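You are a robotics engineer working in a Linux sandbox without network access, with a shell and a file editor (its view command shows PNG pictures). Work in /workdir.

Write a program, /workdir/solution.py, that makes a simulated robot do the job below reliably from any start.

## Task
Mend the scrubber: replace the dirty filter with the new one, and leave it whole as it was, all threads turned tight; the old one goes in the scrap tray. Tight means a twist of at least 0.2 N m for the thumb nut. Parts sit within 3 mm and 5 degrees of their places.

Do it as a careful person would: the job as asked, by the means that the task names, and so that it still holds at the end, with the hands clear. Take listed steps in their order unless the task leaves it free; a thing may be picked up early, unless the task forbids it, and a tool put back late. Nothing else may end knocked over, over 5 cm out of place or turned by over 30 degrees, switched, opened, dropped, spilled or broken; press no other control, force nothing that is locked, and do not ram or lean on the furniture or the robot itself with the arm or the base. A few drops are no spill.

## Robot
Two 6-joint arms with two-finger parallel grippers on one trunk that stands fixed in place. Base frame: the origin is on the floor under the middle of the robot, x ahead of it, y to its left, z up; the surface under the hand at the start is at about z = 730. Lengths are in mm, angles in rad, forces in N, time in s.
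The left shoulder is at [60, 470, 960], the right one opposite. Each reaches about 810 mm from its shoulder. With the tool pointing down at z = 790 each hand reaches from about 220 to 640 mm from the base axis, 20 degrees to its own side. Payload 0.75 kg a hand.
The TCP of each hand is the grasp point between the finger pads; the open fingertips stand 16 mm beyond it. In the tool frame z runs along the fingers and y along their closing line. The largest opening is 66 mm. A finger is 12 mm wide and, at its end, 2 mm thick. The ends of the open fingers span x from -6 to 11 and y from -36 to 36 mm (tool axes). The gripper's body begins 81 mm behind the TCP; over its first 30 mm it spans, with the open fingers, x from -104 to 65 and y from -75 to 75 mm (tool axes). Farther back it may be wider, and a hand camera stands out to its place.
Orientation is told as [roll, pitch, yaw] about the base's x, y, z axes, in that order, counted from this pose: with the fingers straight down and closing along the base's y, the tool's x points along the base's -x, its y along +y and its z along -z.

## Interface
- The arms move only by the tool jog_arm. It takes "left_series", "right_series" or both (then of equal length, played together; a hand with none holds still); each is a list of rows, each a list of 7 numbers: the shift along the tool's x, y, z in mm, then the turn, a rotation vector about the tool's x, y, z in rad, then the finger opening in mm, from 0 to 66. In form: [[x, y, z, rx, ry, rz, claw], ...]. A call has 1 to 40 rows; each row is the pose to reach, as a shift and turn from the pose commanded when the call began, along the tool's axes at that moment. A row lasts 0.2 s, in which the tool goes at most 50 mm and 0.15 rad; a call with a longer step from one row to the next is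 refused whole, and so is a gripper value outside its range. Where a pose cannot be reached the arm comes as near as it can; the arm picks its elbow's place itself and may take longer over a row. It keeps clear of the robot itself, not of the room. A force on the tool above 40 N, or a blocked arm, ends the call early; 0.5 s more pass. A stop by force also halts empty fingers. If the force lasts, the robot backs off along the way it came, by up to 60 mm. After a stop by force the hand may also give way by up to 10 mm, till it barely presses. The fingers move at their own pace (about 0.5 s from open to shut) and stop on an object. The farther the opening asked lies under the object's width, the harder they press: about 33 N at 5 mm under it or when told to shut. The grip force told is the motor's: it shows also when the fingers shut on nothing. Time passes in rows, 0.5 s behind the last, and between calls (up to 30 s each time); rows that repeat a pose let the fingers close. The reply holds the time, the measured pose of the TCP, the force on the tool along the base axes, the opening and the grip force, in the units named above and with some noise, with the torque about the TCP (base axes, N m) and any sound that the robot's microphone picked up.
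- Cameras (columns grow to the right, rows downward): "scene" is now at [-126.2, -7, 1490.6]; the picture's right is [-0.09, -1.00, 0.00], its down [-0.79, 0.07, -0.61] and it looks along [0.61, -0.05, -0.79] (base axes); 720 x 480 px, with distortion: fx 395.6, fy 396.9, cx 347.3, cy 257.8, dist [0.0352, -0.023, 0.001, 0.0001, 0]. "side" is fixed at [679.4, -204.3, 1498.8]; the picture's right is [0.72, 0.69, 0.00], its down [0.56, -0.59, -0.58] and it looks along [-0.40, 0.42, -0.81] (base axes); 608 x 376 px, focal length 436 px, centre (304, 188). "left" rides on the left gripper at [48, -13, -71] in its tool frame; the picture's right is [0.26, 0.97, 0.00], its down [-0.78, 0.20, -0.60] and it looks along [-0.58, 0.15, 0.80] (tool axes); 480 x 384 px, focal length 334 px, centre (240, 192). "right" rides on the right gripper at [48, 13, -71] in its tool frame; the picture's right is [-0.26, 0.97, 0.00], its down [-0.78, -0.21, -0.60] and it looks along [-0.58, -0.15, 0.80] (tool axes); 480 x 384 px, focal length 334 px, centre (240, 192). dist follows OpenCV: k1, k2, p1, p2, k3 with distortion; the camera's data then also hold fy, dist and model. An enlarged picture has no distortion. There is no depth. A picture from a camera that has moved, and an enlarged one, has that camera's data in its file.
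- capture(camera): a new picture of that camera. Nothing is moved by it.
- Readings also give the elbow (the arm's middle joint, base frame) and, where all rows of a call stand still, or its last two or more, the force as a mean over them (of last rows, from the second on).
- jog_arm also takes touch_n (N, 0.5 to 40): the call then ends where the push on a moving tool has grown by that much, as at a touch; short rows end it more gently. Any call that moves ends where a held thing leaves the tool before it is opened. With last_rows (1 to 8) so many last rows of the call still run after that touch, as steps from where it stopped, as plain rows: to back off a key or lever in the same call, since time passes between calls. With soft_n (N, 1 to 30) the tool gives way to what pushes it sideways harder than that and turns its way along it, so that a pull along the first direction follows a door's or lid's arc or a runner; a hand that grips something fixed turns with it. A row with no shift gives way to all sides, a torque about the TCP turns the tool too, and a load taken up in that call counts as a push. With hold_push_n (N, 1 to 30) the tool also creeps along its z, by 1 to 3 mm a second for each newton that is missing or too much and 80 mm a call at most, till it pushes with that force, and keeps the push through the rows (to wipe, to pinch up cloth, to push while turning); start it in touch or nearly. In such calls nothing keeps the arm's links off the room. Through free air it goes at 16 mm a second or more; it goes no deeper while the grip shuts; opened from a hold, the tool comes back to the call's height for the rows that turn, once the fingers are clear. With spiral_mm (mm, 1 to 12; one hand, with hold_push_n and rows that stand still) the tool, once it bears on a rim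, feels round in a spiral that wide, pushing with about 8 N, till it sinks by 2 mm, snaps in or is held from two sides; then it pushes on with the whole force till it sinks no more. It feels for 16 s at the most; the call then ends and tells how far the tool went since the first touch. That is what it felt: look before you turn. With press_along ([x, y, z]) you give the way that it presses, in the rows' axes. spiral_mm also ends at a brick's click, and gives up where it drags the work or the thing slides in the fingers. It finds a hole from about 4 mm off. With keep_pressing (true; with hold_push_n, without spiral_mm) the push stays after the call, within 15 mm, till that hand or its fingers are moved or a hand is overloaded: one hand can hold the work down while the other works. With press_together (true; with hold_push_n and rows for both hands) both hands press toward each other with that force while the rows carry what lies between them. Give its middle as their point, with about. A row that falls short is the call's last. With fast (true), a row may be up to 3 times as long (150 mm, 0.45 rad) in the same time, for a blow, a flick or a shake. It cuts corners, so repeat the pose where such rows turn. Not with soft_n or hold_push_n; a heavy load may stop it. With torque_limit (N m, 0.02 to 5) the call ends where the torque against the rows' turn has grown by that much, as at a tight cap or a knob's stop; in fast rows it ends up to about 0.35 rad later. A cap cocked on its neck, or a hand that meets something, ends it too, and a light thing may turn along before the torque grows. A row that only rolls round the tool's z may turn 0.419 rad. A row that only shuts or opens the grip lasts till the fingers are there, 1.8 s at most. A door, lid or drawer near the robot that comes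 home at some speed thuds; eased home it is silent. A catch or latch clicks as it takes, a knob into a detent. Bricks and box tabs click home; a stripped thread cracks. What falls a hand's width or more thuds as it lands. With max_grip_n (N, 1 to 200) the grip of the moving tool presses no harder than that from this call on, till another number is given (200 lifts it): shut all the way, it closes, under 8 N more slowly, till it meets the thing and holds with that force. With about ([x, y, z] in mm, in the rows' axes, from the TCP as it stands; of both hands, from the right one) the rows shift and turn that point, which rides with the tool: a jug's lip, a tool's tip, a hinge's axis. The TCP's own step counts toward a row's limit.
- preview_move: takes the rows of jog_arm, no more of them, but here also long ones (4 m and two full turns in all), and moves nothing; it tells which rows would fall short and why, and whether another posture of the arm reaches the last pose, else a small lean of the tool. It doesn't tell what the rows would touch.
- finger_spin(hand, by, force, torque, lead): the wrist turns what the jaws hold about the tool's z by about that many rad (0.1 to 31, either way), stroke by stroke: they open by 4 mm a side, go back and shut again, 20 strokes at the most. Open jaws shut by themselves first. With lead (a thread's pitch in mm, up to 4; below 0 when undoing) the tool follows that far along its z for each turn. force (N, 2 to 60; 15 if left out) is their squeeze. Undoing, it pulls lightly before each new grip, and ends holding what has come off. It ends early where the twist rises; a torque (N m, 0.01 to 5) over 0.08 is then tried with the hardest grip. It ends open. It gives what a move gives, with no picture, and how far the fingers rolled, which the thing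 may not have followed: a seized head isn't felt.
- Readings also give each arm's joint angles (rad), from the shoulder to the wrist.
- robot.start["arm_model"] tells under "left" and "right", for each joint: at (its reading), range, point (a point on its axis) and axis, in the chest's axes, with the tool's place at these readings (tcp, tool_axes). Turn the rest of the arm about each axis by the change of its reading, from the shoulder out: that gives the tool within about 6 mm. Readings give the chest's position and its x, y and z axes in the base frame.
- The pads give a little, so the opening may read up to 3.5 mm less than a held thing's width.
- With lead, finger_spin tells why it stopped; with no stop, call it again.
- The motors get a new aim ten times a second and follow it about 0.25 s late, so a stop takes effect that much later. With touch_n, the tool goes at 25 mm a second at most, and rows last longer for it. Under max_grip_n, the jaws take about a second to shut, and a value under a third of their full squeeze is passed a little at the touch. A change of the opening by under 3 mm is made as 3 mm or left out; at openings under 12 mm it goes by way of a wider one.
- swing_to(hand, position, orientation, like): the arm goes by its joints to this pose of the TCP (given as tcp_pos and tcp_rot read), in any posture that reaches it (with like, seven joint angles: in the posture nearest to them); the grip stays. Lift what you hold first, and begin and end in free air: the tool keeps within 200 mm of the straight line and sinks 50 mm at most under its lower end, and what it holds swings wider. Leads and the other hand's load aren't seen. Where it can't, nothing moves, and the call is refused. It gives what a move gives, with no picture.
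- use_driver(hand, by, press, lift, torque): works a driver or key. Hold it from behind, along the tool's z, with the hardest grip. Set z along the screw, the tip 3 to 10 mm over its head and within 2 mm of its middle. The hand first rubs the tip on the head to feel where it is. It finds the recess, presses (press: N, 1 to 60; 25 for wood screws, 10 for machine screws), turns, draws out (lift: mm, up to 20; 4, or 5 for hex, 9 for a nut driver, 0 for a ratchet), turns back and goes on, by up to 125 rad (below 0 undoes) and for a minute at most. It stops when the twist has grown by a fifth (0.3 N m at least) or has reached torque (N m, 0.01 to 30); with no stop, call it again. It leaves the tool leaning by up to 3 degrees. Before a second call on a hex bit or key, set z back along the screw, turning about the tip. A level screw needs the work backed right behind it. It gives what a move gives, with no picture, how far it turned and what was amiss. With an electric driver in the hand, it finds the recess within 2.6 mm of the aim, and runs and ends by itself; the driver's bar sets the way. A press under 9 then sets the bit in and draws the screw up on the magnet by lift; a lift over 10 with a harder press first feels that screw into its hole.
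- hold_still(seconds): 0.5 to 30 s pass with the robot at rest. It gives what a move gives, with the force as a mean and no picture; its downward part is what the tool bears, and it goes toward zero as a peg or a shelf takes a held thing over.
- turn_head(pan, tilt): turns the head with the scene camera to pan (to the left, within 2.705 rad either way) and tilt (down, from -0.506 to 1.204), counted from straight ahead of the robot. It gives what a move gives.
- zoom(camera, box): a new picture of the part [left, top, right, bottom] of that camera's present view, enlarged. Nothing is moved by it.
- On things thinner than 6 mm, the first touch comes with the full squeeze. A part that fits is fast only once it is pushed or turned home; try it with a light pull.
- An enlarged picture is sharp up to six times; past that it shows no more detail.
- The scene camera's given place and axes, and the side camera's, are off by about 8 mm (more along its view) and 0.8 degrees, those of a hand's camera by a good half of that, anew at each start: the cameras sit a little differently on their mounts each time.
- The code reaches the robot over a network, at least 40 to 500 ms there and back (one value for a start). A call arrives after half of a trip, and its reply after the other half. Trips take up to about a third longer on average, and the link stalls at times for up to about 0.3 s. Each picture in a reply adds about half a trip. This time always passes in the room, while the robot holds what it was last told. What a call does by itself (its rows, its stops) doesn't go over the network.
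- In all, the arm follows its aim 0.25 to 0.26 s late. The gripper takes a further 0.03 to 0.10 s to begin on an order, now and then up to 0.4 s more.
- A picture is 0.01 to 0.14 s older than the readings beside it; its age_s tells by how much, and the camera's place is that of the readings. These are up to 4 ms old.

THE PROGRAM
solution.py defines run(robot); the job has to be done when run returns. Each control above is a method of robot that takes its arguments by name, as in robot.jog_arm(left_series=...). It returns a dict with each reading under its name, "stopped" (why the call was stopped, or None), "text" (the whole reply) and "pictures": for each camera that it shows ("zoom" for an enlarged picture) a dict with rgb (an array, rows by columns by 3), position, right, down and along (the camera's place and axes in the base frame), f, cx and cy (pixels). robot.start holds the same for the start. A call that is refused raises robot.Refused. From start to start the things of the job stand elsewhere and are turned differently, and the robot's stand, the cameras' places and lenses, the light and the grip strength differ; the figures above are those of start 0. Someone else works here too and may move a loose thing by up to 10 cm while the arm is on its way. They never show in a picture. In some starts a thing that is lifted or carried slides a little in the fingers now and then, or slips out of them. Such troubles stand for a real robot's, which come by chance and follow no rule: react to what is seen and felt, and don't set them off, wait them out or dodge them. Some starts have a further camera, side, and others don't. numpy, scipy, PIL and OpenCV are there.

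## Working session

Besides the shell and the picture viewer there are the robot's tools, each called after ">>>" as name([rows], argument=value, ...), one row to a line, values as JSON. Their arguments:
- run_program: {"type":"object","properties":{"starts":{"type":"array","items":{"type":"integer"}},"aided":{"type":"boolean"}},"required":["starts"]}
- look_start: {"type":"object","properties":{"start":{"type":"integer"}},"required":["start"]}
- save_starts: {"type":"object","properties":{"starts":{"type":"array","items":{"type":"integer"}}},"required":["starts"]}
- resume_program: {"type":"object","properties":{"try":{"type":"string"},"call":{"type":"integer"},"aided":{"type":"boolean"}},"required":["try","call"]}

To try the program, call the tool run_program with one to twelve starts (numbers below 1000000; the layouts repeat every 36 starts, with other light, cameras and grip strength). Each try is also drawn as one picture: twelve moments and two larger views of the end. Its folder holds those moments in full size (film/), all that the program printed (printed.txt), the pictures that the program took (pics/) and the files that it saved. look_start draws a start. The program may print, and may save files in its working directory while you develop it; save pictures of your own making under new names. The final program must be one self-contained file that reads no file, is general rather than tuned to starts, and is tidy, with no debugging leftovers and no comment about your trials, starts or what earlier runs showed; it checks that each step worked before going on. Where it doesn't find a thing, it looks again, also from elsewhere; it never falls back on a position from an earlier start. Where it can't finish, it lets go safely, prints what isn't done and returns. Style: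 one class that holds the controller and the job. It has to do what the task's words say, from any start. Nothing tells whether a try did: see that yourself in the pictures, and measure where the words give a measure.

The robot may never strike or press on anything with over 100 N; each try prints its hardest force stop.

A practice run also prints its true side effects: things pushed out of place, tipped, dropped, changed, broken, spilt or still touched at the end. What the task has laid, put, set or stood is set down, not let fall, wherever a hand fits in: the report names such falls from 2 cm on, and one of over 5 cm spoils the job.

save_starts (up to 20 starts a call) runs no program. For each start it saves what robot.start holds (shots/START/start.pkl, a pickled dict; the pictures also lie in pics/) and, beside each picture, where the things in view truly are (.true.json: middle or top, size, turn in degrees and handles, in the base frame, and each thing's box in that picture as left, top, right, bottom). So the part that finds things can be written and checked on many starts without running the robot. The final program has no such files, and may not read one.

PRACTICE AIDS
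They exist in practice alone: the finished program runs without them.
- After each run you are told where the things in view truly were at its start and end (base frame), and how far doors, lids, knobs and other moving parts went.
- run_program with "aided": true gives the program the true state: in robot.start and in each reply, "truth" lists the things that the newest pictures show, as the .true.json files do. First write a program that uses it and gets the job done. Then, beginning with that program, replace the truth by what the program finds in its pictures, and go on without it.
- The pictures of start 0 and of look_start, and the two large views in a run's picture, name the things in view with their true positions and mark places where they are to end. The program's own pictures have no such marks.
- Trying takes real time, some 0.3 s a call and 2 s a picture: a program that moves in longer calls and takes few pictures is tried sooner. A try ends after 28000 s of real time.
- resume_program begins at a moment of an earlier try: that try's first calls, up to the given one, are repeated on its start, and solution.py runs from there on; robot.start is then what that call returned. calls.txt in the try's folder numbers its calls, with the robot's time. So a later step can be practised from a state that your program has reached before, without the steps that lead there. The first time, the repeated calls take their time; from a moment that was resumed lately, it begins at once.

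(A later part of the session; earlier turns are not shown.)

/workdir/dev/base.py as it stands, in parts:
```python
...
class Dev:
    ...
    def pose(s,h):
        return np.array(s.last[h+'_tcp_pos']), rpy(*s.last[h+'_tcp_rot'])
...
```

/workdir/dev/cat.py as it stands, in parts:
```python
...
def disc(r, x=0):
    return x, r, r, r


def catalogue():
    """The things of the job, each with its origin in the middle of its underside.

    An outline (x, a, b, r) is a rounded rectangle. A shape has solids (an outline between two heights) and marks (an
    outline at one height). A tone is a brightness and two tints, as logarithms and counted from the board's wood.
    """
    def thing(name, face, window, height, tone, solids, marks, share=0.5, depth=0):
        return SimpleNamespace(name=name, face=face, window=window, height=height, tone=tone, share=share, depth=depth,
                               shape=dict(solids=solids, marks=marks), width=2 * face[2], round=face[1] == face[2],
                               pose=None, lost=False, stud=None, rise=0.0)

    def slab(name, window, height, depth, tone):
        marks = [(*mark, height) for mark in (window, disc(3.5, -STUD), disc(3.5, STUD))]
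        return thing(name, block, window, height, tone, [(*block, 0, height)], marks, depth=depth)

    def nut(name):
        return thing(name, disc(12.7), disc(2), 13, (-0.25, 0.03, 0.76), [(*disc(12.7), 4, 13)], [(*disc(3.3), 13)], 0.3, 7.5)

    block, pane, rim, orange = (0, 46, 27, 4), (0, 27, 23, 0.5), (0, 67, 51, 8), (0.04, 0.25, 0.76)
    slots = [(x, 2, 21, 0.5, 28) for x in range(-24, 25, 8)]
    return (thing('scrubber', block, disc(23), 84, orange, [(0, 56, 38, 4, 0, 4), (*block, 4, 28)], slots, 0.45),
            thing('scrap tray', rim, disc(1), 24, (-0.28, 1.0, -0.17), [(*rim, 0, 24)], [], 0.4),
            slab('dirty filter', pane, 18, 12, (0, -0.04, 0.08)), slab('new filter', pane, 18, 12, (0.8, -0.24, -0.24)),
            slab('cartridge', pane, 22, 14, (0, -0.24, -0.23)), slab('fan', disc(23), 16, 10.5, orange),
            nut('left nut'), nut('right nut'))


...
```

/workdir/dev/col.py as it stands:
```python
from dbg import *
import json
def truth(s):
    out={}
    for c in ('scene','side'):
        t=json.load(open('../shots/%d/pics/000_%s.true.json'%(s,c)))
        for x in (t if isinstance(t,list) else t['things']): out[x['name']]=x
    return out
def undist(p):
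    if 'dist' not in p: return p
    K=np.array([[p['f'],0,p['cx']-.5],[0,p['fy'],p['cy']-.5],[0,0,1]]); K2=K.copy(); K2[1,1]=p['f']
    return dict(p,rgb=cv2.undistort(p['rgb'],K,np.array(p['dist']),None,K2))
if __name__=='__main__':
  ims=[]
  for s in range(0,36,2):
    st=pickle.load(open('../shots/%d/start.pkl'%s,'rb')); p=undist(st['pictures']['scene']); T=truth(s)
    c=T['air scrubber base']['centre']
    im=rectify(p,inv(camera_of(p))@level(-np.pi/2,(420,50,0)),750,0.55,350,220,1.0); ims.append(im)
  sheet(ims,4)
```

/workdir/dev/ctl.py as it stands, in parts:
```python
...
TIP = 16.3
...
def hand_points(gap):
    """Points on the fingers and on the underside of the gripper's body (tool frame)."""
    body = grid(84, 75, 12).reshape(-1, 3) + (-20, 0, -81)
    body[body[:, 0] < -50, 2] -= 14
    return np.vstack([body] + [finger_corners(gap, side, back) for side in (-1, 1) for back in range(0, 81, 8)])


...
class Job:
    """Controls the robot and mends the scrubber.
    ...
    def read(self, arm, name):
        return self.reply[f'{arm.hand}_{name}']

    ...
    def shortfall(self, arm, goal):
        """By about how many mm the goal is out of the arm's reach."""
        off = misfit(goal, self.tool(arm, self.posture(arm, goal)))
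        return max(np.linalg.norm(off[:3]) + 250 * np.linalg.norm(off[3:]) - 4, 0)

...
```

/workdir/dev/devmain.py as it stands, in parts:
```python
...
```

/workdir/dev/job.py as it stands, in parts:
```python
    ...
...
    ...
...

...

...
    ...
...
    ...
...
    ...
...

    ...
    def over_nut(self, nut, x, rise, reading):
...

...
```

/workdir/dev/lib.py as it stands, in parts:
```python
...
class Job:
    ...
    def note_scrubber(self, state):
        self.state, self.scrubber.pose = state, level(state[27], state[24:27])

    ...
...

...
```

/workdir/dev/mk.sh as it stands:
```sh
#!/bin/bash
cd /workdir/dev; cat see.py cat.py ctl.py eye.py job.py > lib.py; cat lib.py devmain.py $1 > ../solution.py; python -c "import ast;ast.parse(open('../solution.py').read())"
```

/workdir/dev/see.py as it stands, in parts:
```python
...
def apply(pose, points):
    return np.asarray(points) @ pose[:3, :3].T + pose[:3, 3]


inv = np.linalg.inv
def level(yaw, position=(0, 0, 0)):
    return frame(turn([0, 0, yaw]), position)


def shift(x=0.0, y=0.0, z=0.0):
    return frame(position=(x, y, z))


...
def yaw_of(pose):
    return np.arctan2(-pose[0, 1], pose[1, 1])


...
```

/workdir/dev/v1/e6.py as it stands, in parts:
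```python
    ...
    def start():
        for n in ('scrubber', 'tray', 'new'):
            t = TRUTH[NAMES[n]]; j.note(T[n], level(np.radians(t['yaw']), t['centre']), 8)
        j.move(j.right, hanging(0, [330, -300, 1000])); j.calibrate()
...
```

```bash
            fit = locate(picture, inv(self.mount(arm)) @ arm.held, thing.shape, spread * (slack, 1, slack, 1, slack, 1))
            if fit.share > thing.share:
                arm.held = self.mount(arm) @ fit.pose
                return True
        self.grip(arm, 0)
        return False

    def nut_rise(self, nut):
        """How far the nut on its stud is seen to stand over the fan, or None."""
        picture = self.snap(self.left)
        seat = inv(picture['eye']) @ self.on_stack(nut.stud)
        fit = locate(picture, seat @ shift(z=nut.rise), nut.shape, (0.8, 0.8, 2.5, 0.01, 0.01, 0.001))
        return (inv(seat) @ fit.pose)[2, 3] if fit.share > nut.share else None

    def spots(self, picture, thing, plane, half_sides):
        """Poses on a level area where the picture seems to show the thing, the likeliest first."""
        eye, found = picture['eye'], []
        others = [other for other in self.things[2:] if other is not thing and other.pose is not None and not other.lost]
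        for score, pose in coloured_spots(picture, inv(eye) @ plane, half_sides, thing):
            taken = thing is not self.tray and any(beyond(apply(inv(other.pose) @ eye, pose[:3, 3]), *other.face) < 0 for other in others)
            if score > 0.12 and not taken:
                fit = locate(picture, pose, self.shape_of(thing), (4, 4, 1, 0.005, 0.005, 0.001 if thing.round else 0.08))
                found.append(SimpleNamespace(pose=level(yaw_of(eye @ fit.pose), (eye @ fit.pose)[:3, 3]), merit=score * fit.share))
        for spot in found:
            if thing.pose is not None and np.cos(yaw_of(spot.pose) - yaw_of(thing.pose)) < 0:
                spot.pose = spot.pose @ level(np.pi)
        return sorted(found, key=lambda spot: -spot.merit)

    def find_scrubber(self):
        """Finds the scrubber on the table, and learns the errors of both arms and of the scene camera by it."""
        area, doubt = (shift(430, 40, self.state[26]), (250, 400)), self.doubt.copy()
        for camera, pan in (('scene', 0.05), ('side', 0.05), ('scene', 0.45), ('scene', -0.35)):
            if camera not in self.robot.start['pictures']:
                continue
            self.call('turn_head', pan=pan, tilt=0.95)
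            self.scene = self.call('capture', camera='scene')['pictures']['scene']
            for spot in self.spots(self.overview(camera, *area), self.scrubber, *area):
                if spot.merit < 0.13:
                    continue
                self.doubt = doubt.copy()
                self.note_scrubber(np.r_[np.zeros(24), spot.pose[:2, 3], area[0][2, 3], wrapped(yaw_of(spot.pose) + np.pi / 2, np.pi) - np.pi / 2])
                if self.survey(self.left, (1.8, 190), (0.3, 150), (-1.3, 140)) >= 2:
                    self.survey(self.right, (0.4, 200), (-0.3, 170))
                    self.rest(self.right)
                    self.scene_shift = (self.scrubber.pose - spot.pose)[:3, 3] * (camera == 'scene')
                    return
                self.rest(self.left)
        raise RuntimeError('the scrubber was not found')

    def survey(self, arm, *views):
        """Sights the scrubber from several sides and heights; tells how often it was seen."""
        seen = 0
        for swing, height in views:
            self.view(arm, self.scrubber.pose, height, swing)
            seen += self.sight(arm)
        return seen

    def board(self):
        """The middle and the half sides of the part of the board that lies before the leaflet."""
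        return self.scrubber.pose @ shift(y=-45), (240, 190)

    def glance(self, *things):
        """Notes where the scene camera now sees these things; those that it does not see keep their places."""
        picture = self.overview('scene', *self.board())
        for thing in things:
            spots = self.spots(picture, thing, *self.board())
            if spots and spots[0].merit > 0.17:
                thing.pose, thing.lost = spots[0].pose, False

    def outlooks(self):
        """Pictures of the board, from the fixed cameras first and then from the hands."""
        for camera in ('scene', 'side'):
            if camera in self.robot.start['pictures']:
                for arm in self.arms:
                    self.rest(arm)
                yield self.overview(camera, *self.board())
        for x, y in ((0, 0), (-130, 40), (-130, -110), (0, -120), (130, -110), (130, 40)):
            place = self.scrubber.pose @ shift(x, y)
            self.view(self.nearest_arm(place), place, 180)
            yield self.snap(self.nearest_arm(place))

    def nearest_arm(self, pose):
        left, right = (np.linalg.norm(pose[:2, 3] - arm.points[0, :2]) for arm in self.arms)
        return self.left if left < max(right, 620) else self.right

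    def search(self, thing):
        """Finds a thing that is not where it was noted."""
        for picture in self.outlooks():
            for spot in self.spots(picture, thing, *self.board())[:2]:
                thing.pose, arm = spot.pose, self.nearest_arm(spot.pose)
                self.view(arm, thing.pose, 110)
                if self.look(arm, thing, FAR) or self.look(arm, thing, ASKEW):
                    return
        raise RuntimeError(f'the {thing.name} was not found')

EOF
cat > job.py <<'EOF'
    # Room for the hands

    def room(self, points, skip):
        """How far these points keep from the leaflet, from what is beside the board and from all things but one."""
        local = apply(inv(self.scrubber.pose), points)
        x, y, z = local.T
        gaps = [0.8 * (148 + 0.72 * z - y), np.maximum(270 - abs(x), z - 90), np.maximum(beyond(local, *BRACKETS), z - 8)]
        for thing in self.things:
            if thing is not skip and thing.pose is not None and not thing.lost:
                local = apply(inv(thing.pose), points)
                for *rim, _, top in self.shape_of(thing)['solids']:
                    aside = abs(beyond(local, *rim) + 1.5) - 1.5 if thing is self.tray else beyond(local, *rim)
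                    gaps.append(np.maximum(aside, 2.5 * (local[:, 2] - top)))
        return np.min(gaps)

    def opening(self, thing):
        return min(thing.width + 15, 66)

    def hold_for(self, thing, lean=0.0, along=0.0):
        """The tool's pose, in the thing's frame, that grips it."""
        tips = shift(along, 0, thing.height - thing.depth) @ hanging(0) @ frame(turn([0, lean, 0]))
        return tips @ shift(-0.4 if thing.round else -3, 0, -TIP)

    def plan_grasp(self, thing):
        """Chooses the arm, the lean and the hold for a loose thing, and turns its noted pose to face that hand."""
        turns = [level(yaw) for yaw in np.arange(0, 6.2, np.pi / 4 if thing.round else np.pi)]
        hand, plans = hand_points(self.opening(thing)), []
        for lean in (0, 0.15, -0.15, 0.3, -0.3, 0.45, 0.6):
            for arm in self.arms:
                poses = [thing.pose @ turned for turned in turns]
                for pose in sorted(poses, key=lambda pose: abs(self.posture(arm, pose @ self.hold_for(thing, lean))[5])):
                    for along in (0,) if thing.round else (0, -14, 14):
                        hold = self.hold_for(thing, lean, along)
                        cost = self.shortfall(arm, pose @ hold) + 3 * max(4 - self.room(apply(pose @ hold, hand), thing), 0)
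                        if cost == 0:
                            thing.pose = pose
                            return arm, lean, hold
                        plans.append((cost + 10 * abs(lean), pose, (arm, lean, hold)))
        _, thing.pose, plan = min(plans, key=lambda entry: entry[0])
        return plan

    def free_place(self, arm, wish, blocked):
        """A free place on the board for the hand's load, as near to the wish as can be, that the left hand reaches."""
        thing, points = arm.load, grid(180, 195, 7.5).reshape(-1, 3)
        hand, places = apply(inv(arm.held), hand_points(self.opening(thing))), []
        for point in sorted(points[points[:, 1] < 60], key=lambda point: np.linalg.norm(point[:2] - wish)):
            for yaw in (0.5, 1, 0, -0.5):
                place = self.scrubber.pose @ level(yaw * np.pi, point)
                body = apply(place, skin(thing))
                if (np.linalg.norm(place[:2, 3] - self.left.points[0, :2]) > 580 or body[:, 0].min() < 222
                        or apply(inv(self.scrubber.pose), body)[:, 1].min() < -215
                        or any(np.linalg.norm((place - other)[:2, 3]) < 60 for other in blocked)
                        or self.in_tray(place, -20)):
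                    continue
                cost = 3 * max(16 - self.room(body, thing), 0)
                if cost < 30:
                    cost += 3 * max(10 - self.room(apply(place, hand), thing), 0)
                if cost < 30:
                    places.append((cost + self.shortfall(arm, place @ inv(arm.held)), place))
                    if places[-1][0] == 0:
                        return place
        if not places:
            raise RuntimeError(f'there is no room for the {thing.name}')
        return min(places, key=lambda entry: entry[0])[1]

    def in_tray(self, pose, margin):
        return self.tray.pose is not None and beyond((inv(self.tray.pose) @ pose)[:3, 3], *self.tray.face) < -margin

    # Taking and leaving

    def expect(self, done, otherwise):
        if not done:
            raise InterruptedError(otherwise)

    def open_for(self, arm, thing):
        arm.gap = arm.opening = self.opening(thing)

    def close_on(self, arm, thing, pose):
        """Grips the thing that stands at this pose and takes it as the hand's load."""
        self.expect(abs(self.grip(arm, 0) + 1 - thing.width) < 4, f'the fingers did not close on the {thing.name}')
        arm.load, arm.held, thing.pose = thing, inv(self.tool(arm)) @ pose, None

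    def load_pose(self, arm):
        return self.tool(arm) @ arm.held

    def pick(self, thing):
        """Takes a loose thing with the hand that suits it best."""
        if thing.lost or thing.pose is None:
            self.search(thing)
        arm, lean, hold = self.plan_grasp(thing)
        self.rest(self.right if arm is self.left else self.left)
        self.open_for(arm, thing)
        self.travel(arm, shift(z=65) @ thing.pose @ shift(x=60 * lean - 30) @ hold)
        self.expect(self.look(arm, thing, FAR), f'the {thing.name} is no longer where it was')
        self.settle(arm, shift(z=26) @ thing.pose @ hold, 2, 4, 0.03)
        self.expect(self.look(arm, thing, NEAR), f'the {thing.name} is no longer where it was')
        self.settle(arm, shift(z=22) @ thing.pose @ hold, 2, 6, 0.03)
        self.move(arm, thing.pose @ hold, pace=4, touch_n=18)
        self.expect((self.tool(arm) - thing.pose @ hold)[2, 3] < 6, f'something is in the way of the fingers at the {thing.name}')
        self.settle(arm, thing.pose @ hold, 1.5, 2, 0.03, 0.03)
        self.close_on(arm, thing, thing.pose)
        self.move(arm, shift(z=15) @ self.tool(arm), pace=5)
        self.check_hold(arm)
        return arm

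    def set_down(self, arm, place):
        """Lowers the load onto a place and lets go; tells whether the way down was free."""
        goal = place @ inv(arm.held)
        self.travel(arm, shift(z=34) @ goal)
        self.check_hold(arm)
        goal = place @ inv(arm.held)
        self.settle(arm, shift(z=30) @ goal, 3, 6, 0.04)
        for _ in range(3):
            self.lower(arm, shift(z=-8) @ goal, 7, 2.5)
            if (self.load_pose(arm) - place)[2, 3] < 5:
                self.let_go(arm)
                return True
            self.move(arm, shift(z=6) @ self.tool(arm), pace=3)
        self.move(arm, shift(z=50) @ goal, pace=8)
        return False

    def let_go(self, arm):
        self.open_for(arm, self.release(arm))
        self.grip(arm, arm.gap)
        self.move(arm, shift(z=34) @ self.tool(arm), pace=7)

    def set_aside(self, arm, wish=None):
        """Sets the load down on a free place of the board."""
        thing, blocked = arm.load, []
        if wish is None:
            wish = (-40, -95) if thing.round else (-180, -110) if thing in (self.fan, self.cartridge) else (60, -140)
        for _ in range(4):
            self.glance(self.tray, *[self.new] * (self.new is not thing and self.new not in self.layers))
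            place = self.free_place(arm, wish, blocked)
            if self.set_down(arm, place):
                self.expect(self.look(arm, thing, NEAR), f'the {thing.name} is not where it was set down')
                return
            blocked.append(place)
        raise RuntimeError(f'the {thing.name} could not be set down')

    def scrap(self, arm):
        """Lays the load in the middle of the scrap tray."""
        thing = arm.load
        self.glance(self.tray)
        if self.tray.lost or self.tray.pose is None:
            self.search(self.tray)
        places = [self.tray.pose @ level(yaw, (0, 0, 4)) for yaw in (0, np.pi)]
        place = min(places, key=lambda place: self.shortfall(arm, place @ inv(arm.held)) + abs(self.posture(arm, place @ inv(arm.held))[5]))
        if not self.set_down(arm, place):
            self.tray.lost = True
            raise InterruptedError('something is in the way in the scrap tray')
        self.expect(self.look(arm, thing, NEAR), f'the {thing.name} is not where it was set down')
        self.view(self.left, self.scrubber.pose, 150)
        self.sight(self.left)
        self.glance(self.tray)
        self.expect(self.in_tray(thing.pose, 25) and tilt_of(thing.pose) < 0.1, f'the {thing.name} does not lie in the scrap tray')

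    # The layers

    def take_off(self, part):
        """Draws the top layer off the studs."""
        arm, hold = self.left, self.hold_for(part)
        self.rest(self.right)
        self.open_for(arm, part)
        tips = STUD_TOP - self.stack_top(self.layers)
        self.travel(arm, self.on_stack(z=tips + 36 - part.height) @ hold)
        self.sight(arm)
        self.settle(arm, self.on_stack(z=20 - part.height) @ hold, 1.5, 4, 0.02)
        if not self.sight(arm):
            self.expect(not self.sight_again(), 'the scrubber has shifted')
            raise RuntimeError('the scrubber does not look as it should')
        self.settle(arm, self.on_stack(z=-part.height) @ hold, 1.0, 2)
        self.close_on(arm, part, self.on_stack(z=-part.height))
        self.layers.pop()
        self.check_hold(arm)
        self.draw_off(arm)
        self.check_hold(arm)
        return arm

    def height_on_studs(self, arm):
        return (inv(self.on_stack()) @ self.load_pose(arm))[2, 3]

    def draw_off(self, arm):
        """Lifts the layer in the hand along the studs until it is over their tips."""
        for _ in range(10):
            height = self.height_on_studs(arm)
            if height > STUD_TOP - self.stack_top(self.layers) + 6:
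                return
            self.move(arm, self.on_stack(z=height + 14) @ inv(arm.held), pace=3)
        raise InterruptedError(f'the {arm.load.name} does not come off the studs')

    def sits_well(self, arm):
        """Whether the left hand holds its load straight and deep enough to fit it."""
        off = self.hold_for(arm.load) @ arm.held
        return arm is self.left and tilt_of(off) < 0.1 and off[2, 3] > -4 and (not arm.load.round or np.hypot(*off[:2, 3]) < 3)

    def put_on(self, arm):
        """Finds the studs with the layer in the hand, slides it down them and leaves it on the stack."""
        part, tips = arm.load, STUD_TOP - self.stack_top(self.layers)

        def goal(z, aside=0j):
            return self.on_stack(z=z) @ shift(aside.real, aside.imag) @ inv(arm.held)

        self.travel(arm, goal(tips + 22))
        for aside in self.stud_shift + DABS:
            self.expect(self.check_hold(arm) and self.sits_well(arm), f'the {part.name} has slid in the fingers')
            self.settle(arm, goal(tips + 5, aside), 0.6, 2.5, 0.006, 0.015)
            self.lower(arm, goal(tips - 9, aside))
            if self.height_on_studs(arm) < tips - 3.5:
                break
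            self.move(arm, goal(tips + 5, aside), pace=3)
        else:
            self.set_aside(arm)
            self.sight_again()
            raise InterruptedError(f'the {part.name} did not find the studs')
        entered = inv(self.on_stack()) @ self.load_pose(arm)
        aside = entered[0, 3] + 1j * entered[1, 3]
        for push in (8, 8, 10, 10, 12, 14, 16, 18):
            if self.height_on_studs(arm) > 1.5:
                self.lower(arm, goal(max(self.height_on_studs(arm) - 20, -6), aside), push, 2.5)
        self.check_hold(arm)
        if self.height_on_studs(arm) > 3:
            self.draw_off(arm)
            raise InterruptedError(f'the {part.name} sticks on the studs')
        self.stud_shift = (self.stud_shift + aside) / 3
        self.let_go(arm)
        self.layers.append(part)
        if not (self.sight(arm) or self.sight_again()):
            self.layers.pop().lost = True
            raise InterruptedError(f'the {part.name} does not sit on the stack')
        part.pose = None

    # The nuts

    def over_nut(self, nut, x, rise, reading):
        """The left tool's pose that grips a nut on a stud while the last joint has this reading."""
        pose = self.on_stack(x, rise) @ self.hold_for(nut)
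        return pose @ level(self.posture(self.left, pose)[5] - reading)

    def reach_nut(self, nut, reading):
        """Brings the open left hand round a nut that is on its stud."""
        arm = self.left
        self.rest(self.right)
        self.open_for(arm, nut)
        self.travel(arm, self.over_nut(nut, nut.stud, nut.rise + 30, reading))
        self.settle(arm, self.over_nut(nut, nut.stud, nut.rise + 14, reading), 2, 3)
        if not self.sight(arm):
            self.expect(not self.sight_again(), 'the scrubber has shifted')
            raise RuntimeError('the scrubber does not look as it should')
        self.settle(arm, self.over_nut(nut, nut.stud, nut.rise, reading), 1, 2)

    def stroke(self, nut, to, **options):
        """Grips the nut and turns the last joint to this reading; tells whether it got there."""
        arm, start = self.left, self.left.q[5]
        done = self.roll(arm, to, 0, **options)
        if self.read(arm, 'finger_gap') < nut.width - 9:
            self.lose(nut)
        nut.rise = max(nut.rise + (arm.q[5] - start) * PITCH / (2 * np.pi), 0)
        return done

    def regrip(self, nut, reading):
        """Opens, turns back, sees how high the nut stands and follows it."""
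        self.roll(self.left, reading, self.opening(nut))
        rise = self.nut_rise(nut)
        if rise is None and (rise := self.nut_rise(nut)) is None:
            self.lose(nut)
        nut.rise = (nut.rise + rise) / 2
        self.settle(self.left, self.over_nut(nut, nut.stud, nut.rise, reading), 1.5, 2.5, 0.1, 0.03)

    def lose(self, nut):
        nut.pose, nut.stud, nut.lost = self.on_stack(nut.stud), None, True
        raise InterruptedError(f'the {nut.name} is not on its stud')

    def unscrew(self, nut):
        """Turns a nut off its stud and keeps it in the hand."""
        arm, x = self.left, nut.stud
        self.reach_nut(nut, -STROKE)
        for _ in range(16):
            self.stroke(nut, STROKE, max_grip_n=200)
            if nut.rise > THREAD + 0.4:
                arm.load, arm.held, nut.stud = nut, inv(self.hold_for(nut)), None
                self.move(arm, shift(z=7) @ self.tool(arm), pace=2)
                picture = self.snap(arm)
                self.check_hold(arm, picture)
                if self.sight(arm, picture):
                    return arm
                self.lower(arm, shift(z=-7) @ self.tool(arm))
                arm.load, nut.stud, nut.rise = None, x, THREAD - 1
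            self.regrip(nut, -STROKE)
        raise InterruptedError(f'the {nut.name} does not come off')

    def start_nut(self, arm, x):
        """Sets the nut in the hand on the tip of a stud and gives it a first turn."""
        nut = arm.load

        def goal(z):
            tool = self.over_nut(nut, x, z, STROKE)
            return shift(*(self.on_stack(x, z) - tool @ arm.held)[:3, 3]) @ tool

        def measure():
            picture = self.snap(arm)
            self.expect(self.check_hold(arm, picture) and self.sits_well(arm), f'the {nut.name} has slid in the fingers')
            self.sight(arm, picture)
            return (inv(self.on_stack(x)) @ self.load_pose(arm))[:3, 3]

        self.travel(arm, goal(35))
        for _ in range(6):
            self.settle(arm, goal(14), 1.5, 3)
            measure()
            self.settle(arm, goal(12), 0.6, 2.5)
            self.lower(arm, goal(1))
            *aside, rise = measure()
            if np.hypot(*aside) < 1.6 and rise < THREAD + 3:
                arm.load, nut.stud, nut.rise = None, x, THREAD + 0.5
                self.stroke(nut, -STROKE, max_grip_n=12)
                self.regrip(nut, STROKE)
                return
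            self.move(arm, goal(14), pace=3)
        raise InterruptedError(f'the {nut.name} did not find its stud')

    def run_down(self, nut):
        """Turns a started nut down to the fan with a light grip."""
        for _ in range(13):
            if nut.rise < 0.7:
                return
            self.stroke(nut, -STROKE, max_grip_n=12, torque_limit=0.12)
            self.regrip(nut, STROKE)
        self.set_aside(self.unscrew(nut))
        raise InterruptedError(f'the {nut.name} did not run down its thread')

    def tighten(self, nut):
        """Turns a nut with the full grip, in ever smaller steps, until the twist shows that it is tight."""
        arm = self.left
        for _ in range(4):
            self.grip(arm, 0)
            twists, firm_since = [0.1, 0.1], None
            while arm.q[5] > 0.3 - STROKE:
                by = np.clip(0.9 * (TIGHT - max(twists[-2:])), 0.035, 0.25)
                self.play_rows(arm, [level(by / 2)] + [level(by)] * 2)
                arm.aim[5] = arm.q[5]
                twists.append(self.read(arm, 'moment')[2])
                twist, best = np.mean(twists[-2:]), np.convolve(twists, (0.5, 0.5)).max()
                firm_since = firm_since or twist > TIGHT / 2 and len(twists)
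                if twist > TIGHT or firm_since and len(twists) > firm_since + 20 and best > TIGHT - 0.05:
                    self.grip(arm, self.opening(nut))
                    nut.rise = 0.0
                    rise = self.nut_rise(nut)
                    if rise is not None and rise > 1.5:
                        nut.rise = rise
                        self.reach_nut(nut, -STROKE)
                        self.set_aside(self.unscrew(nut))
                        raise InterruptedError(f'the {nut.name} bound on its thread')
                    self.move(arm, shift(z=34) @ self.tool(arm), pace=7)
                    return
                if firm_since and len(twists) > firm_since + 20:
                    break
            self.regrip(nut, STROKE)
        raise RuntimeError(f'the {nut.name} could not be turned tight')

    # The job

    def take(self, thing):
        """The arm that holds the thing, after taking it from wherever it is."""
        for arm in self.arms:
            if arm.load is thing:
                return arm
        if thing.stud:
            return self.unscrew(thing)
        return self.take_off(thing) if thing in self.layers else self.pick(thing)

    def take_to_fit(self, thing):
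        """Gets the thing straight into the left hand, by way of the board where that needs a new grip."""
        for _ in range(4):
            arm = self.take(thing)
            if self.sits_well(arm):
                return arm
            self.set_aside(arm)
        raise InterruptedError(f'the {thing.name} does not sit well in the hand')

    def fasten(self, nut, x):
        if nut.stud:
            self.reach_nut(nut, STROKE)
        else:
            self.start_nut(self.take_to_fit(nut), x)
        self.run_down(nut)
        self.tighten(nut)

    def prepare(self):
        for arm in self.arms:
            self.rest(arm)
        self.find_scrubber()

    def finish(self):
        if not self.sight_again():
            raise RuntimeError('the scrubber does not look whole')
        self.glance(self.tray)
        for arm in self.arms:
            self.rest(arm)

    def steps(self):
        left, right = self.nuts
        return [('find the scrubber', self.prepare),
                ('take off the left nut', lambda: self.set_aside(self.take(left))),
                ('take off the right nut', lambda: self.set_aside(self.take(right))),
                ('take off the fan', lambda: self.set_aside(self.take(self.fan))),
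                ('take off the cartridge', lambda: self.set_aside(self.take(self.cartridge))),
                ('lay the dirty filter in the scrap tray', lambda: self.scrap(self.take(self.old))),
                ('fit the new filter', lambda: self.put_on(self.take_to_fit(self.new))),
                ('fit the cartridge', lambda: self.put_on(self.take_to_fit(self.cartridge))),
                ('fit the fan', lambda: self.put_on(self.take_to_fit(self.fan))),
                ('tighten the left nut', lambda: self.fasten(left, -STUD)),
                ('tighten the right nut', lambda: self.fasten(right, STUD)),
                ('check the work', self.finish)]

    def back_off(self):
        """Opens hands that have no load and lifts them off the work."""
        for arm in self.arms:
            if self.tool(arm)[2, 3] < self.state[26] + 135:
                if not arm.load:
                    self.grip(arm, arm.opening)
                self.move(arm, shift(z=40) @ self.tool(arm), pace=4)

    def attempt(self, step):
        for tries in range(8):
            try:
                if tries:
                    self.back_off()
                return step()
            except InterruptedError as trouble:
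                print(f'Trying again: {trouble}.')
        raise RuntimeError('it went wrong too often')

    def give_up(self):
        """Sets down what the hands hold and takes them out of the way."""
        for action in (self.back_off, lambda: [self.set_aside(arm) for arm in self.arms if arm.load],
                       lambda: [self.rest(arm) for arm in self.arms]):
            try:
                action()
            except (InterruptedError, RuntimeError, self.robot.Refused) as trouble:
                print(f'While letting go: {trouble}.')

    def run(self):
        steps = self.steps()
        for index, (_, step) in enumerate(steps):
            try:
                self.attempt(step)
            except (RuntimeError, self.robot.Refused) as trouble:
                self.give_up()
                print(f'Stopped because {trouble}. Not done: {"; ".join(name for name, _ in steps[index:])}.')
                return
        print('The scrubber has its new filter, both nuts are tight and the dirty filter lies in the scrap tray.')
EOF
python - <<'EOF'
s=open('see.py').read()
s=s.replace('''def wrapped(''','''def tilt_of(pose):
    return np.arccos(np.clip(pose[2, 2], -1, 1))


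def wrapped(''')
s=s.replace("if 'field' not in picture:","if picture.get('field') is None:")
open('see.py','w').write(s)
s=open('cat.py').read()
s=s.replace("WOOD = (4.6, 0.25, 0.26)\n","""PITCH, THREAD = 1.0, 6.0
BRACKETS = (0, 68, 50, 1)
WOOD = (4.6, 0.25, 0.26)
NEAR, FAR, ASKEW = (3, 3, 3, 0.02, 0.02, 0.04), (10, 10, 5, 0.03, 0.03, 0.1), (12, 12, 10, 0.25, 0.2, 0.15)
DABS = np.r_[0, 1.3 * np.exp(2j * np.pi * np.array([0, 3, 1, 4, 2, 5]) / 6), 2.6 * np.exp(2j * np.pi * np.arange(0, 30, 3) / 10)]
STROKE, TIGHT = 2.75, 0.31
""")
s+='''

def skin(thing):
    """Points round the bottom and the top of a thing."""
    return np.vstack([ring(*thing.face, z, 8.0)[:, :3] for z in (0, thing.height)])
'''
open('cat.py','w').write(s)
EOF
sed -i 's/see.py cat.py ctl.py job.py/see.py cat.py ctl.py eye.py job.py/' mk.sh
cat > devmain.py <<'EOF'


import pickle, os, time, traceback
np.set_printoptions(precision=1, suppress=True, linewidth=200)
NAMES = {'air scrubber base': 'base', 'scrap tray': 'tray', 'scrubber fan': 'fan', 'carbon cartridge': 'cart', 'dirty filter': 'old', 'filter': 'new', 'thumb nut': 'nut'}
LOG, TRUTH, COUNT, LASTFIT, SHOWN, LINES = [], {}, [0], [None], {}, []
_locate, _print = locate, print
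def print(*a): LINES.append('>>> ' + ' '.join(map(str, a))); _print('%d' % COUNT[0], *a)
def locate(picture, guess, shape, spread):
    fit = _locate(picture, guess, shape, spread)
    LASTFIT[0] = fit; fit.off = misfit(inv(guess) @ fit.pose, np.eye(4)) * [1, 1, 1, 57.3, 57.3, 57.3]; fit.id = len([1 for l in LOG if l[0] == 'fit'])
    LOG.append(('fit', dict(fit=vars(fit), guess=guess, shape=shape, spread=spread, call=COUNT[0], pic={k: (np.packbits(v) if k == 'mask' else v) for k, v in picture.items() if k not in ('soft', 'field', 'rgb')}), {}))
    return fit
def fs():
    f = LASTFIT[0]; return '#%d %.2f %s' % (f.id, f.share, f.off)
def ps(p): return '%s y%.0f t%.1f' % (p[:3, 3], np.degrees(yaw_of(p)), np.degrees(tilt_of(p)))
D = [1, 1, 1, 57.3, 57.3, 57.3]
class Dev(Job):
    depth = 0
    def say(self, *a): LINES.append(' '.join(map(str, ('%d t%.0f' % (COUNT[0], self.reply['time']), *a))))
    def call(self, name, **arguments):
        reply = super().call(name, **arguments); COUNT[0] += 1
        LOG.append((name, arguments, {k: v for k, v in reply.items() if k != 'pictures'}))
        if reply.get('stopped'): self.say('STOP', reply['stopped'][:110])
        for w in ('thud', 'crack', 'click'):
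            if w in reply.get('text', ''): self.say('SOUND', w)
        if reply.get('truth'): self.truths(reply['truth'])
        return reply
    def truths(self, truth):
        out = []
        for n, short in NAMES.items():
            now = [(*map(int, t['centre']), int(t['yaw']), int(t['tilt'])) for t in truth if t['name'] == n]
            new = [v for v in now if not any(abs(np.subtract(v, w)).max() <= 1 for w in SHOWN.get(n, []))]
            if new: out.append('%s %s' % (short, ' '.join(','.join(map(str, v)) for v in new))); SHOWN[n] = now if len(now) > 1 or short != 'nut' else (SHOWN.get(n, []) + now)[-2:]
        if out: self.say('   TRUE', '; '.join(out))
    def sight(self, arm, *a, **k):
        r = super().sight(arm, *a, **k)
        self.say('sight', arm.hand, r, fs(), 's%.0f' % self.surprise, self.state[24:27], '%.1f' % np.degrees(self.state[27]), np.round(self.bias(arm) * 1e3).astype(int)); return r
    def look(self, arm, thing, *a, **k):
        r = super().look(arm, thing, *a, **k); self.say('look', arm.hand, thing.name, r, fs(), ps(thing.pose)); return r
    def check_hold(self, arm, *a, **k):
        r = super().check_hold(arm, *a, **k); off = self.hold_for(arm.load) @ arm.held
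        self.say('hold', arm.load.name, r, fs(), misfit(off, np.eye(4)) * D); return r
    def nut_rise(self, nut):
        r = super().nut_rise(nut); self.say('rise', r if r is None else round(r, 2), 'exp %.2f' % nut.rise, fs()); return r
    def spots(self, picture, thing, *a):
        r = super().spots(picture, thing, *a); self.say('spots', thing.name, '; '.join('%.2f %s' % (s.merit, ps(s.pose)) for s in r)); return r
    def plan_grasp(self, thing):
        r = super().plan_grasp(thing); self.say('plan', thing.name, r[0].hand, r[1], r[2][:3, 3], ps(thing.pose)); return r
    def free_place(self, arm, *a):
        r = super().free_place(arm, *a); self.say('place', arm.load.name, ps(r)); return r
    def settle(self, arm, goal, *a, **k):
        n = COUNT[0]; self.depth += 1
        try: r = super().settle(arm, goal, *a, **k)
        finally: self.depth -= 1
        if COUNT[0] > n: self.say('settle', COUNT[0] - n, r, misfit(goal, self.tool(arm)) * D)
        return r
    def move(self, arm, *goals, **k):
        r = super().move(arm, *goals, **k)
        if not self.depth and k.get('pace', 22) < 7: self.say('move', 'press' * k.get('pressing', 0), self.tool(arm)[:3, 3], misfit(goals[-1], self.tool(arm)) * D, self.read(arm, 'wrist_force'))
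        return r
    def play_rows(self, arm, aims, **k):
        r = super().play_rows(arm, aims, **k)
        if all(abs(a[:3, 3]).max() < 1e-9 for a in aims) and arm.gap < 20: self.say('roll', 'J7 %.3f' % arm.q[5], 'gap', self.read(arm, 'finger_gap'), self.read(arm, 'grasp_force'), 'F', self.read(arm, 'wrist_force'), 'M', self.read(arm, 'moment')[2], self.tool(arm)[:3, 3])
        return r
    def steps(self):
        out = []
        for i, (name, step) in list(enumerate(super().steps()))[FIRST:LAST + 1]:
            def wrapped_step(i=i, name=name, step=step):
                self.say('=====', i, name)
                pickle.dump((COUNT[0], {k: v for k, v in vars(self).items() if k != 'robot'}), open('ck_%d_%d.pkl' % (i, COUNT[0]), 'wb'))
                return step()
            out.append((name, wrapped_step))
        return out
def run(robot):
    if RESUME:
        j = Dev.__new__(Dev); COUNT[0], d = pickle.load(open(RESUME, 'rb')); vars(j).update(d); j.robot = robot
    else:
        j = Dev(robot); j.truths(robot.start.get('truth', []))
    try: j.run()
    except Exception: print(traceback.format_exc())
    finally:
        print('t', j.reply['time'], 'cpu %.0f' % time.process_time())
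        pickle.dump(LOG, open('log.pkl', 'wb')); open('trace.txt', 'w').write('\n'.join(LINES) + '\n')
EOF
echo "RESUME, FIRST, LAST = None, 0, 11" > m.py; ./mk.sh m.py; wc -l lib.py; python -m pyflakes lib.py 2>/dev/null | head
```

```text
1246 lib.py
```

```bash
cd /workdir/dev; cat > t5.py <<'EOF'
from col import *
import time, lib
lib.camera_mount=lambda p,told,g: told
def ps(p,S): q=inv(S)@p; return '(%4.0f %4.0f %4.0f)'%(q[0,3],q[1,3],np.degrees(yaw_of(q)))
import sys
for s in (range(36) if len(sys.argv)<2 else map(int,sys.argv[1:])):
    st=pickle.load(open('../shots/%d/start.pkl'%s,'rb')); T=truth(s); t0=time.time()
    j=Job(SimpleNamespace(start=st)); c=T['air scrubber base']['centre']
    j.note_scrubber(np.r_[np.zeros(24),c[0],c[1],739,-np.pi/2]); S=j.scrubber.pose
    j.tray.pose=shift(c[0]+20,c[1]+165,739); f=T['filter']; j.new.pose=level(np.radians(f['yaw']),(*f['centre'][:2],739))
    out='%2d %d,%d new%s '%(s,c[0],c[1],ps(j.new.pose,S))
    def aside(arm,th,hold):
        arm.load,arm.held=th,inv(hold); th.pose=None
        wish = j.wish_for(th) if hasattr(j,'wish_for') else (-40, -95) if th.round else (-180, -110) if th in (j.fan, j.cartridge) else (60, -140)
        th.pose=j.free_place(arm,wish,[]); arm.load=None
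        return ps(th.pose,S)+('!%.0f'%j.shortfall(arm,th.pose@hold) if j.shortfall(arm,th.pose@hold)>0 else '')
    def plan(th):
        arm,lean,hold=j.plan_grasp(th); g=th.pose@hold
        return arm,hold,'[%s %.2f %.0f r%.0f s%.0f]'%(arm.hand[0],lean,(hold@shift(3,0,TIP))[0,3]*(not th.round),j.room(apply(g,hand_points(j.opening(th))),th),j.shortfall(arm,g))
    try:
        for n in j.nuts: n.stud=None; out+=aside(j.left,n,j.hold_for(n))
        for th in (j.fan,j.cartridge): j.layers.pop(); out+=aside(j.left,th,j.hold_for(th))
        j.layers.pop()
        for k in range(3):
            arm,hold,txt=plan(j.new); out+=txt; j.left.load=None
            arm.load,arm.held=j.new,inv(hold)
            if j.sits_well(arm): break
            out+=aside(arm,j.new,hold)
        arm.load=None; j.new.pose=None; j.layers=[j.new,j.cartridge,j.fan]
        for th in (j.cartridge,j.fan,*j.nuts):
            txt=plan(th)[2]; th.pose=None
            if not txt.startswith('[l 0.00 0 ') and not txt.startswith('[l 0.00 -0 '): out+=' '+th.name+txt
            if th is j.nuts[0]: th.stud=-36
    except RuntimeError as e: out+=' ERR '+str(e)
    print(out,'far%.0f'%j.shortfall(j.left,j.over_nut(j.nuts[1],36,0,0)),'%.0fs'%(time.time()-t0))
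EOF
python t5.py
```

```text
 0 380,85 new( 121  -19  -50) ( -38  -98   90)( -68 -127   90)(-180 -112  180)(  38 -112  180)[l 0.00 0 r16 s0] far0 2s
 1 430,135 new( 138   31 -129) ( -37  -98   90)( -68 -128   90)(-180 -113   90)(  -8 -180  180)[l 0.15 0 r24 s0](  82 -135   90)[l 0.00 0 r11 s0] far0 2s
 2 380,85 new( 110  -64  -70) ( -38  -98   90)( -68 -127   90)(-180 -112  180)(  38 -128  180)[l 0.00 0 r14 s0] far0 3s
 3 430,35 new( 124   60  164) ( -37  -98   90)( -68 -128   90)(-180 -112   90)(  -7 -180  180)[r 0.00 0 r30 s0](  82 -135   90)[l 0.00 0 r11 s0] far3 2s
 4 430,35 new( 116  -96  -68) ( -37  -98   90)( -68 -128   90)(-180 -112   90)(  -7 -180  180)[r 0.00 0 r43 s0](  82 -135   90)[l 0.00 0 r11 s0] far3 2s
 5 430,35 new( 133  -82 -135) ( -37  -98   90)( -68 -128   90)(-180 -112   90)(  -7 -180  180)[r 0.00 0 r26 s0](  82 -135   90)[l 0.00 0 r11 s0] far2 2s
 6 430,35 new( 104  -93 -164) ( -37  -98   90)( -68 -128   90)(-180 -112   90)(  -7 -180  180)[l 0.00 14 r13 s0] far3 2s
 7 430,35 new(  45  100 -173) ( -37  -98   90)( -68 -128   90)(-180 -112   90)(  -7 -180  180)[l 0.60 0 r6 s0](  98 -142  -90)[l 0.00 0 r18 s0] far3 3s
 8 380,35 new( 147   91 -162) ( -38  -98   90)( -68 -127   90)(-180 -112  180)(  38 -112  180)[r 0.00 0 r21 s0] ERR there is no room for the new filter far0 4s
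 9 480,85 new( 183  -51   -5) ( -38  -98   90)( -68 -127   90)(-180 -112   90)( -90 -187  180)[r 0.00 0 r20 s0](  60 -142   90)[l 0.00 0 r49 s0] far0 1s
10 430,35 new( 127   61  -42) ( -37  -98   90)( -68 -128   90)(-180 -112   90)(  -7 -180  180)[r 0.00 0 r22 s0](  82 -135   90)[l 0.00 0 r11 s0] far2 2s
11 430,85 new( 148  -50  -15) ( -38  -98   90)( -68 -127   90)(-180 -112   90)(  -8 -180  180)[r 0.00 0 r44 s0](  82 -135   90)[l 0.00 0 r11 s0] far0 2s
12 430,35 new(  56 -103   10) ( -37  -98   90)( -68 -128   90)(-180 -112   90)(  -7 -180  180)[l 0.00 0 r14 s0] far3 2s
13 430,85 new( 178  -58  120) ( -38  -98   90)( -68 -127   90)(-180 -112   90)(  -8 -180  180)[r 0.00 0 r13 s0](  82 -135   90)[l 0.00 0 r11 s0] far0 2s
14 430,35 new( 117  -38   94) ( -37  -98   90)( -68 -128   90)(-180 -112   90)(  -7 -180  180)[r 0.00 0 r10 s0](  82 -135   90)[l 0.00 0 r11 s0] far3 2s
15 430,35 new( 178  -49  -88) ( -37  -98   90)( -68 -128   90)(-180 -112   90)(  -7 -180  180)[r 0.00 0 r18 s0](  82 -135   90)[l 0.00 0 r11 s0] far3 2s
16 480,85 new( 148  -63 -138) ( -38  -98   90)( -68 -127   90)(-180 -112   90)( -90 -187  180)[r 0.00 0 r28 s0](  60 -142   90)[l 0.00 0 r49 s0] far0 1s
17 430,85 new( 179   63   19) ( -38  -98   90)( -68 -127   90)(-180 -112   90)(  -8 -180  180)[r 0.00 0 r13 s0](  82 -135   90)[l 0.00 0 r11 s0] far0 2s
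18 380,35 new( 128   73   73) ( -38  -98   90)( -68 -127   90)(-180 -112  180)(  38 -112  180)[r 0.00 0 r29 s0] ERR there is no room for the new filter far0 4s
19 430,35 new( 186   52  172) ( -37  -98   90)( -68 -128   90)(-180 -112   90)(  -7 -180  180)[r 0.00 0 r14 s0](  82 -135   90)[l 0.00 0 r11 s0] far3 2s
20 430,35 new( 164  -92   75) ( -37  -98   90)( -68 -128   90)(-180 -112   90)(  -7 -180  180)[r 0.00 0 r24 s0](  82 -135   90)[l 0.00 0 r11 s0] far3 2s
21 430,35 new( 122  -73  145) ( -37  -98   90)( -68 -128   90)(-180 -112   90)(  -7 -180  180)[r 0.00 0 r46 s0](  82 -135   90)[l 0.00 0 r11 s0] far3 2s
22 430,35 new( 184 -100    3) ( -37  -98   90)( -68 -128   90)(-180 -112   90)(  -7 -180  180)[r 0.00 0 r21 s0](  82 -135   90)[l 0.00 0 r11 s0] far3 2s
23 380,85 new( 122  -32   40) ( -38  -98   90)( -68 -127   90)(-180 -112  180)(  38 -112  180)[l 0.00 0 r21 s0] far0 2s
24 430,85 new( 145  -72  117) ( -38  -98   90)( -68 -127   90)(-180 -112   90)(  -8 -180  180)[r 0.00 0 r33 s0](  82 -135   90)[l 0.00 0 r11 s0] far0 2s
25 430,35 new( 168  -44   76) ( -37  -98   90)( -68 -128   90)(-180 -112   90)(  -7 -180  180)[r 0.00 0 r21 s0](  82 -135   90)[l 0.00 0 r11 s0] far3 2s
26 430,35 new( 169   32  -21) ( -37  -98   90)( -68 -128   90)(-180 -112   90)(  -7 -180  180)[r 0.00 0 r18 s0](  82 -135   90)[l 0.00 0 r11 s0] far3 2s
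27 430,35 new( 208  -69   80) ( -37  -98   90)( -68 -128   90)(-180 -112   90)(  -7 -180  180)[r 0.60 14 r1 s0](  60 -105   -0)[l 0.00 0 r14 s0] far3 3s
28 480,85 new( 129   26  171) ( -38  -98   90)( -68 -127   90)(-180 -112   90)( -90 -187  180)[r 0.15 0 r10 s0](  60 -142   90)[l 0.00 0 r49 s0] far0 1s
29 430,35 new( 114  -21   69) ( -37  -98   90)( -68 -128   90)(-180 -112   90)(  -7 -180  180)[r 0.00 0 r8 s0](  82 -135   90)[l 0.00 0 r11 s0] far3 2s
30 480,135 new( 147 -100   11) ( -38  -98   90)( -68 -128   90)(-180 -113   90)( -90 -188  180)[l 0.00 0 r27 s0] far0 1s
31 380,85 new( 189   48   49) ( -38  -98   90)( -68 -127   90)(-180 -112  180)(  38 -112  180)[r 0.00 0 r8 s0]( 142 -105   90)[l 0.00 0 r17 s0] far0 2s
32 430,35 new(  45  -93  -20) ( -37  -98  180)( -68 -128   90)(-180 -112   90)(  -7 -180  180)[l 0.00 0 r6 s0] far3 2s
33 430,35 new(  62 -104   54) ( -37  -98   90)( -68 -128   90)(-180 -112   90)( -15 -180  180)[l 0.00 0 r21 s0] far3 3s
34 430,35 new( 194    7  170) ( -37  -98   90)( -68 -128   90)(-180 -112   90)(  -7 -180  180)[r 0.00 0 r13 s0](  82 -135   90)[l 0.00 0 r11 s0] far3 2s
35 430,35 new( 180 -103  -45) ( -37  -98   90)( -68 -128   90)(-180 -112   90)(  -7 -180  180)[r 0.00 0 r13 s0](  82 -135   90)[l 0.00 0 r11 s0] far3 2s
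```

```bash
cd /workdir/dev; python - <<'EOF'
s=open('job.py').read()
s=s.replace("np.maximum(270 - abs(x), z - 90)","np.maximum(285 - abs(x), z - 77)")
s=s.replace('''    def set_aside(self, arm, wish=None):
        """Sets the load down on a free place of the board."""
        thing, blocked = arm.load, []
        if wish is None:
            wish = (-40, -95) if thing.round else (-180, -110) if thing in (self.fan, self.cartridge) else (60, -140)
''','''    def set_aside(self, arm):
        """Sets the load down on a free place of the board."""
        thing, blocked = arm.load, []
''').replace("self.free_place(arm, wish, blocked)","self.free_place(arm, blocked)").replace("def free_place(self, arm, wish, blocked):","def free_place(self, arm, blocked):").replace("point[:2] - wish)","point[:2] - thing.wish)").replace("as near to the wish as can be","as near to its wish as can be")
open('job.py','w').write(s)
s=open('cat.py').read()
s=s.replace("share=0.5, depth=0):","share=0.5, depth=0, wish=None):").replace("pose=None, lost=False,","wish=wish, pose=None, lost=False,")
s=s.replace("def slab(name, window, height, depth, tone):","def slab(name, window, height, depth, tone, wish):").replace("marks, depth=depth)","marks, 0.5, depth, wish)")
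s=s.replace("def nut(name):","def nut(name, wish):").replace("0.3, 7.5)","0.3, 7.5, wish)")
s=s.replace("""            slab('dirty filter', pane, 18, 12, (0, -0.04, 0.08)), slab('new filter', pane, 18, 12, (0.8, -0.24, -0.24)),
            slab('cartridge', pane, 22, 14, (0, -0.24, -0.23)), slab('fan', disc(23), 16, 10.5, orange),
            nut('left nut'), nut('right nut'))""","""            slab('dirty filter', pane, 18, 12, (0, -0.04, 0.08), (45, -135)),
            slab('new filter', pane, 18, 12, (0.8, -0.24, -0.24), (45, -135)),
            slab('cartridge', pane, 22, 14, (0, -0.24, -0.23), (-98, -112)),
            slab('fan', disc(23), 16, 10.5, orange, (-180, -112)),
            nut('left nut', (-30, -135)), nut('right nut', (-30, -90)))""")
s=s.replace("counted from the board's wood.\n","counted from the board's wood.\n    A wish is the place, counted from the scrubber, where a thing is best set aside.\n")
open('cat.py','w').write(s)
s=open('t5.py').read()
import re
s=re.sub(r"        wish = .*\n","",s).replace("arm,wish,[]","arm,[]")
open('t5.py','w').write(s)
EOF
./mk.sh m.py; python t5.py 0 1 2 3 6 7 8 9 12 18 27 28 30 31 32 33
```

```text
 0 380,85 new( 121  -19  -50) ( -30 -135   90)( -30  -90   90)(-180 -112  180)(  45 -112  180)[l 0.00 0 r16 s0] far0 1s
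 1 430,135 new( 138   31 -129) ( -30 -135   90)( -30  -90   90)(-180 -113   90)( -98 -112   90)[l 0.15 0 r24 s0](  45 -135   90)[l 0.00 0 r22 s0] far0 0s
 2 380,85 new( 110  -64  -70) ( -30 -135   90)( -30  -90   90)(-180 -112  180)(  30 -105   90)[l 0.00 0 r10 s0] far0 2s
 3 430,35 new( 124   60  164) ( -30 -135   90)( -30  -90   90)(-180 -112   90)( -98 -112   90)[r 0.00 0 r30 s0](  45 -135   90)[l 0.00 0 r22 s0] far3 0s
 6 430,35 new( 104  -93 -164) ( -30 -135   90)( -30  -90   90)(-180 -112   90)( -98 -112   90)[l 0.00 14 r13 s0] far3 0s
 7 430,35 new(  45  100 -173) ( -30 -135   90)( -30  -90   90)(-180 -112   90)( -98 -112   90)[l 0.60 0 r6 s0](  45 -135  180)[l 0.00 0 r36 s0] far3 1s
 8 380,35 new( 147   91 -162) ( -30 -135   90)( -30  -90   90)(-180 -112  180)(  45 -112  180)[r 0.00 0 r21 s0] ERR there is no room for the new filter far0 3s
 9 480,85 new( 183  -51   -5) ( -30 -135   90)( -30  -90   90)(-180 -112   90)( -98 -112   90)[r 0.00 0 r35 s0](  45 -135   90)[l 0.00 0 r22 s0] far0 0s
12 430,35 new(  56 -103   10) ( -30 -135   90)( -37  -90   90)(-180 -112   90)( -98 -112   90)[l 0.00 0 r14 s0] far3 0s
18 380,35 new( 128   73   73) ( -30 -135   90)( -30  -90   90)(-180 -112  180)(  45 -112  180)[r 0.00 0 r29 s0] ERR there is no room for the new filter far0 3s
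27 430,35 new( 208  -69   80) ( -30 -135   90)( -30  -90   90)(-180 -112   90)( -98 -112   90)[r 0.00 0 r7 s0](  45 -135   90)[l 0.00 0 r22 s0] far3 0s
28 480,85 new( 129   26  171) ( -30 -135   90)( -30  -90   90)(-180 -112   90)( -98 -112   90)[r 0.15 0 r24 s0](  45 -135   -0)[l 0.00 0 r36 s0] far0 0s
30 480,135 new( 147 -100   11) ( -30 -135   90)( -30  -90   90)(-180 -113   90)( -98 -112   90)[l 0.00 0 r40 s0] far0 0s
31 380,85 new( 189   48   49) ( -30 -135   90)( -30  -90   90)(-180 -112  180)(  45 -112  180)[r 0.00 0 r23 s0]( 150 -105   90)[l 0.00 0 r17 s0] far0 2s
32 430,35 new(  45  -93  -20) ( -30 -135   90)( -45  -82   90)(-180 -112   90)( -98 -142   90)[l 0.00 0 r6 s0] far3 0s
33 430,35 new(  62 -104   54) ( -30 -135   90)( -30  -90   90)(-180 -112   90)( -98 -112   90)[l 0.00 0 r21 s0] far3 0s
```

```bash
cd /workdir/dev; sed -i 's/body\[:, 0\].min() < 222/body[:, 0].min() < 212/' job.py; ./mk.sh m.py; python t5.py 0 2 8 18 23 31
```

```text
 0 380,85 new( 121  -19  -50) ( -30 -135   90)( -30  -90   90)(-180 -112   90)( -98 -112   90)[l 0.00 0 r16 s0] far0 0s
 2 380,85 new( 110  -64  -70) ( -30 -135   90)( -30  -90   90)(-180 -112   90)( -98 -112   90)[l 0.00 0 r18 s0] far0 0s
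 8 380,35 new( 147   91 -162) ( -30 -135   90)( -30  -90   90)(-180 -112   90)( -98 -112   90)[r 0.00 0 r21 s0](  45 -135  180)[l 0.00 0 r36 s0] far0 0s
18 380,35 new( 128   73   73) ( -30 -135   90)( -30  -90   90)(-180 -112   90)( -98 -112   90)[r 0.00 0 r29 s0](  45 -135  180)[l 0.00 0 r36 s0] far0 0s
23 380,85 new( 122  -32   40) ( -30 -135   90)( -30  -90   90)(-180 -112   90)( -98 -112   90)[l 0.00 0 r21 s0] far0 0s
31 380,85 new( 189   48   49) ( -30 -135   90)( -30  -90   90)(-180 -112   90)( -98 -112   90)[r 0.00 0 r23 s0](  45 -135  180)[l 0.00 0 r36 s0] far0 0s
```

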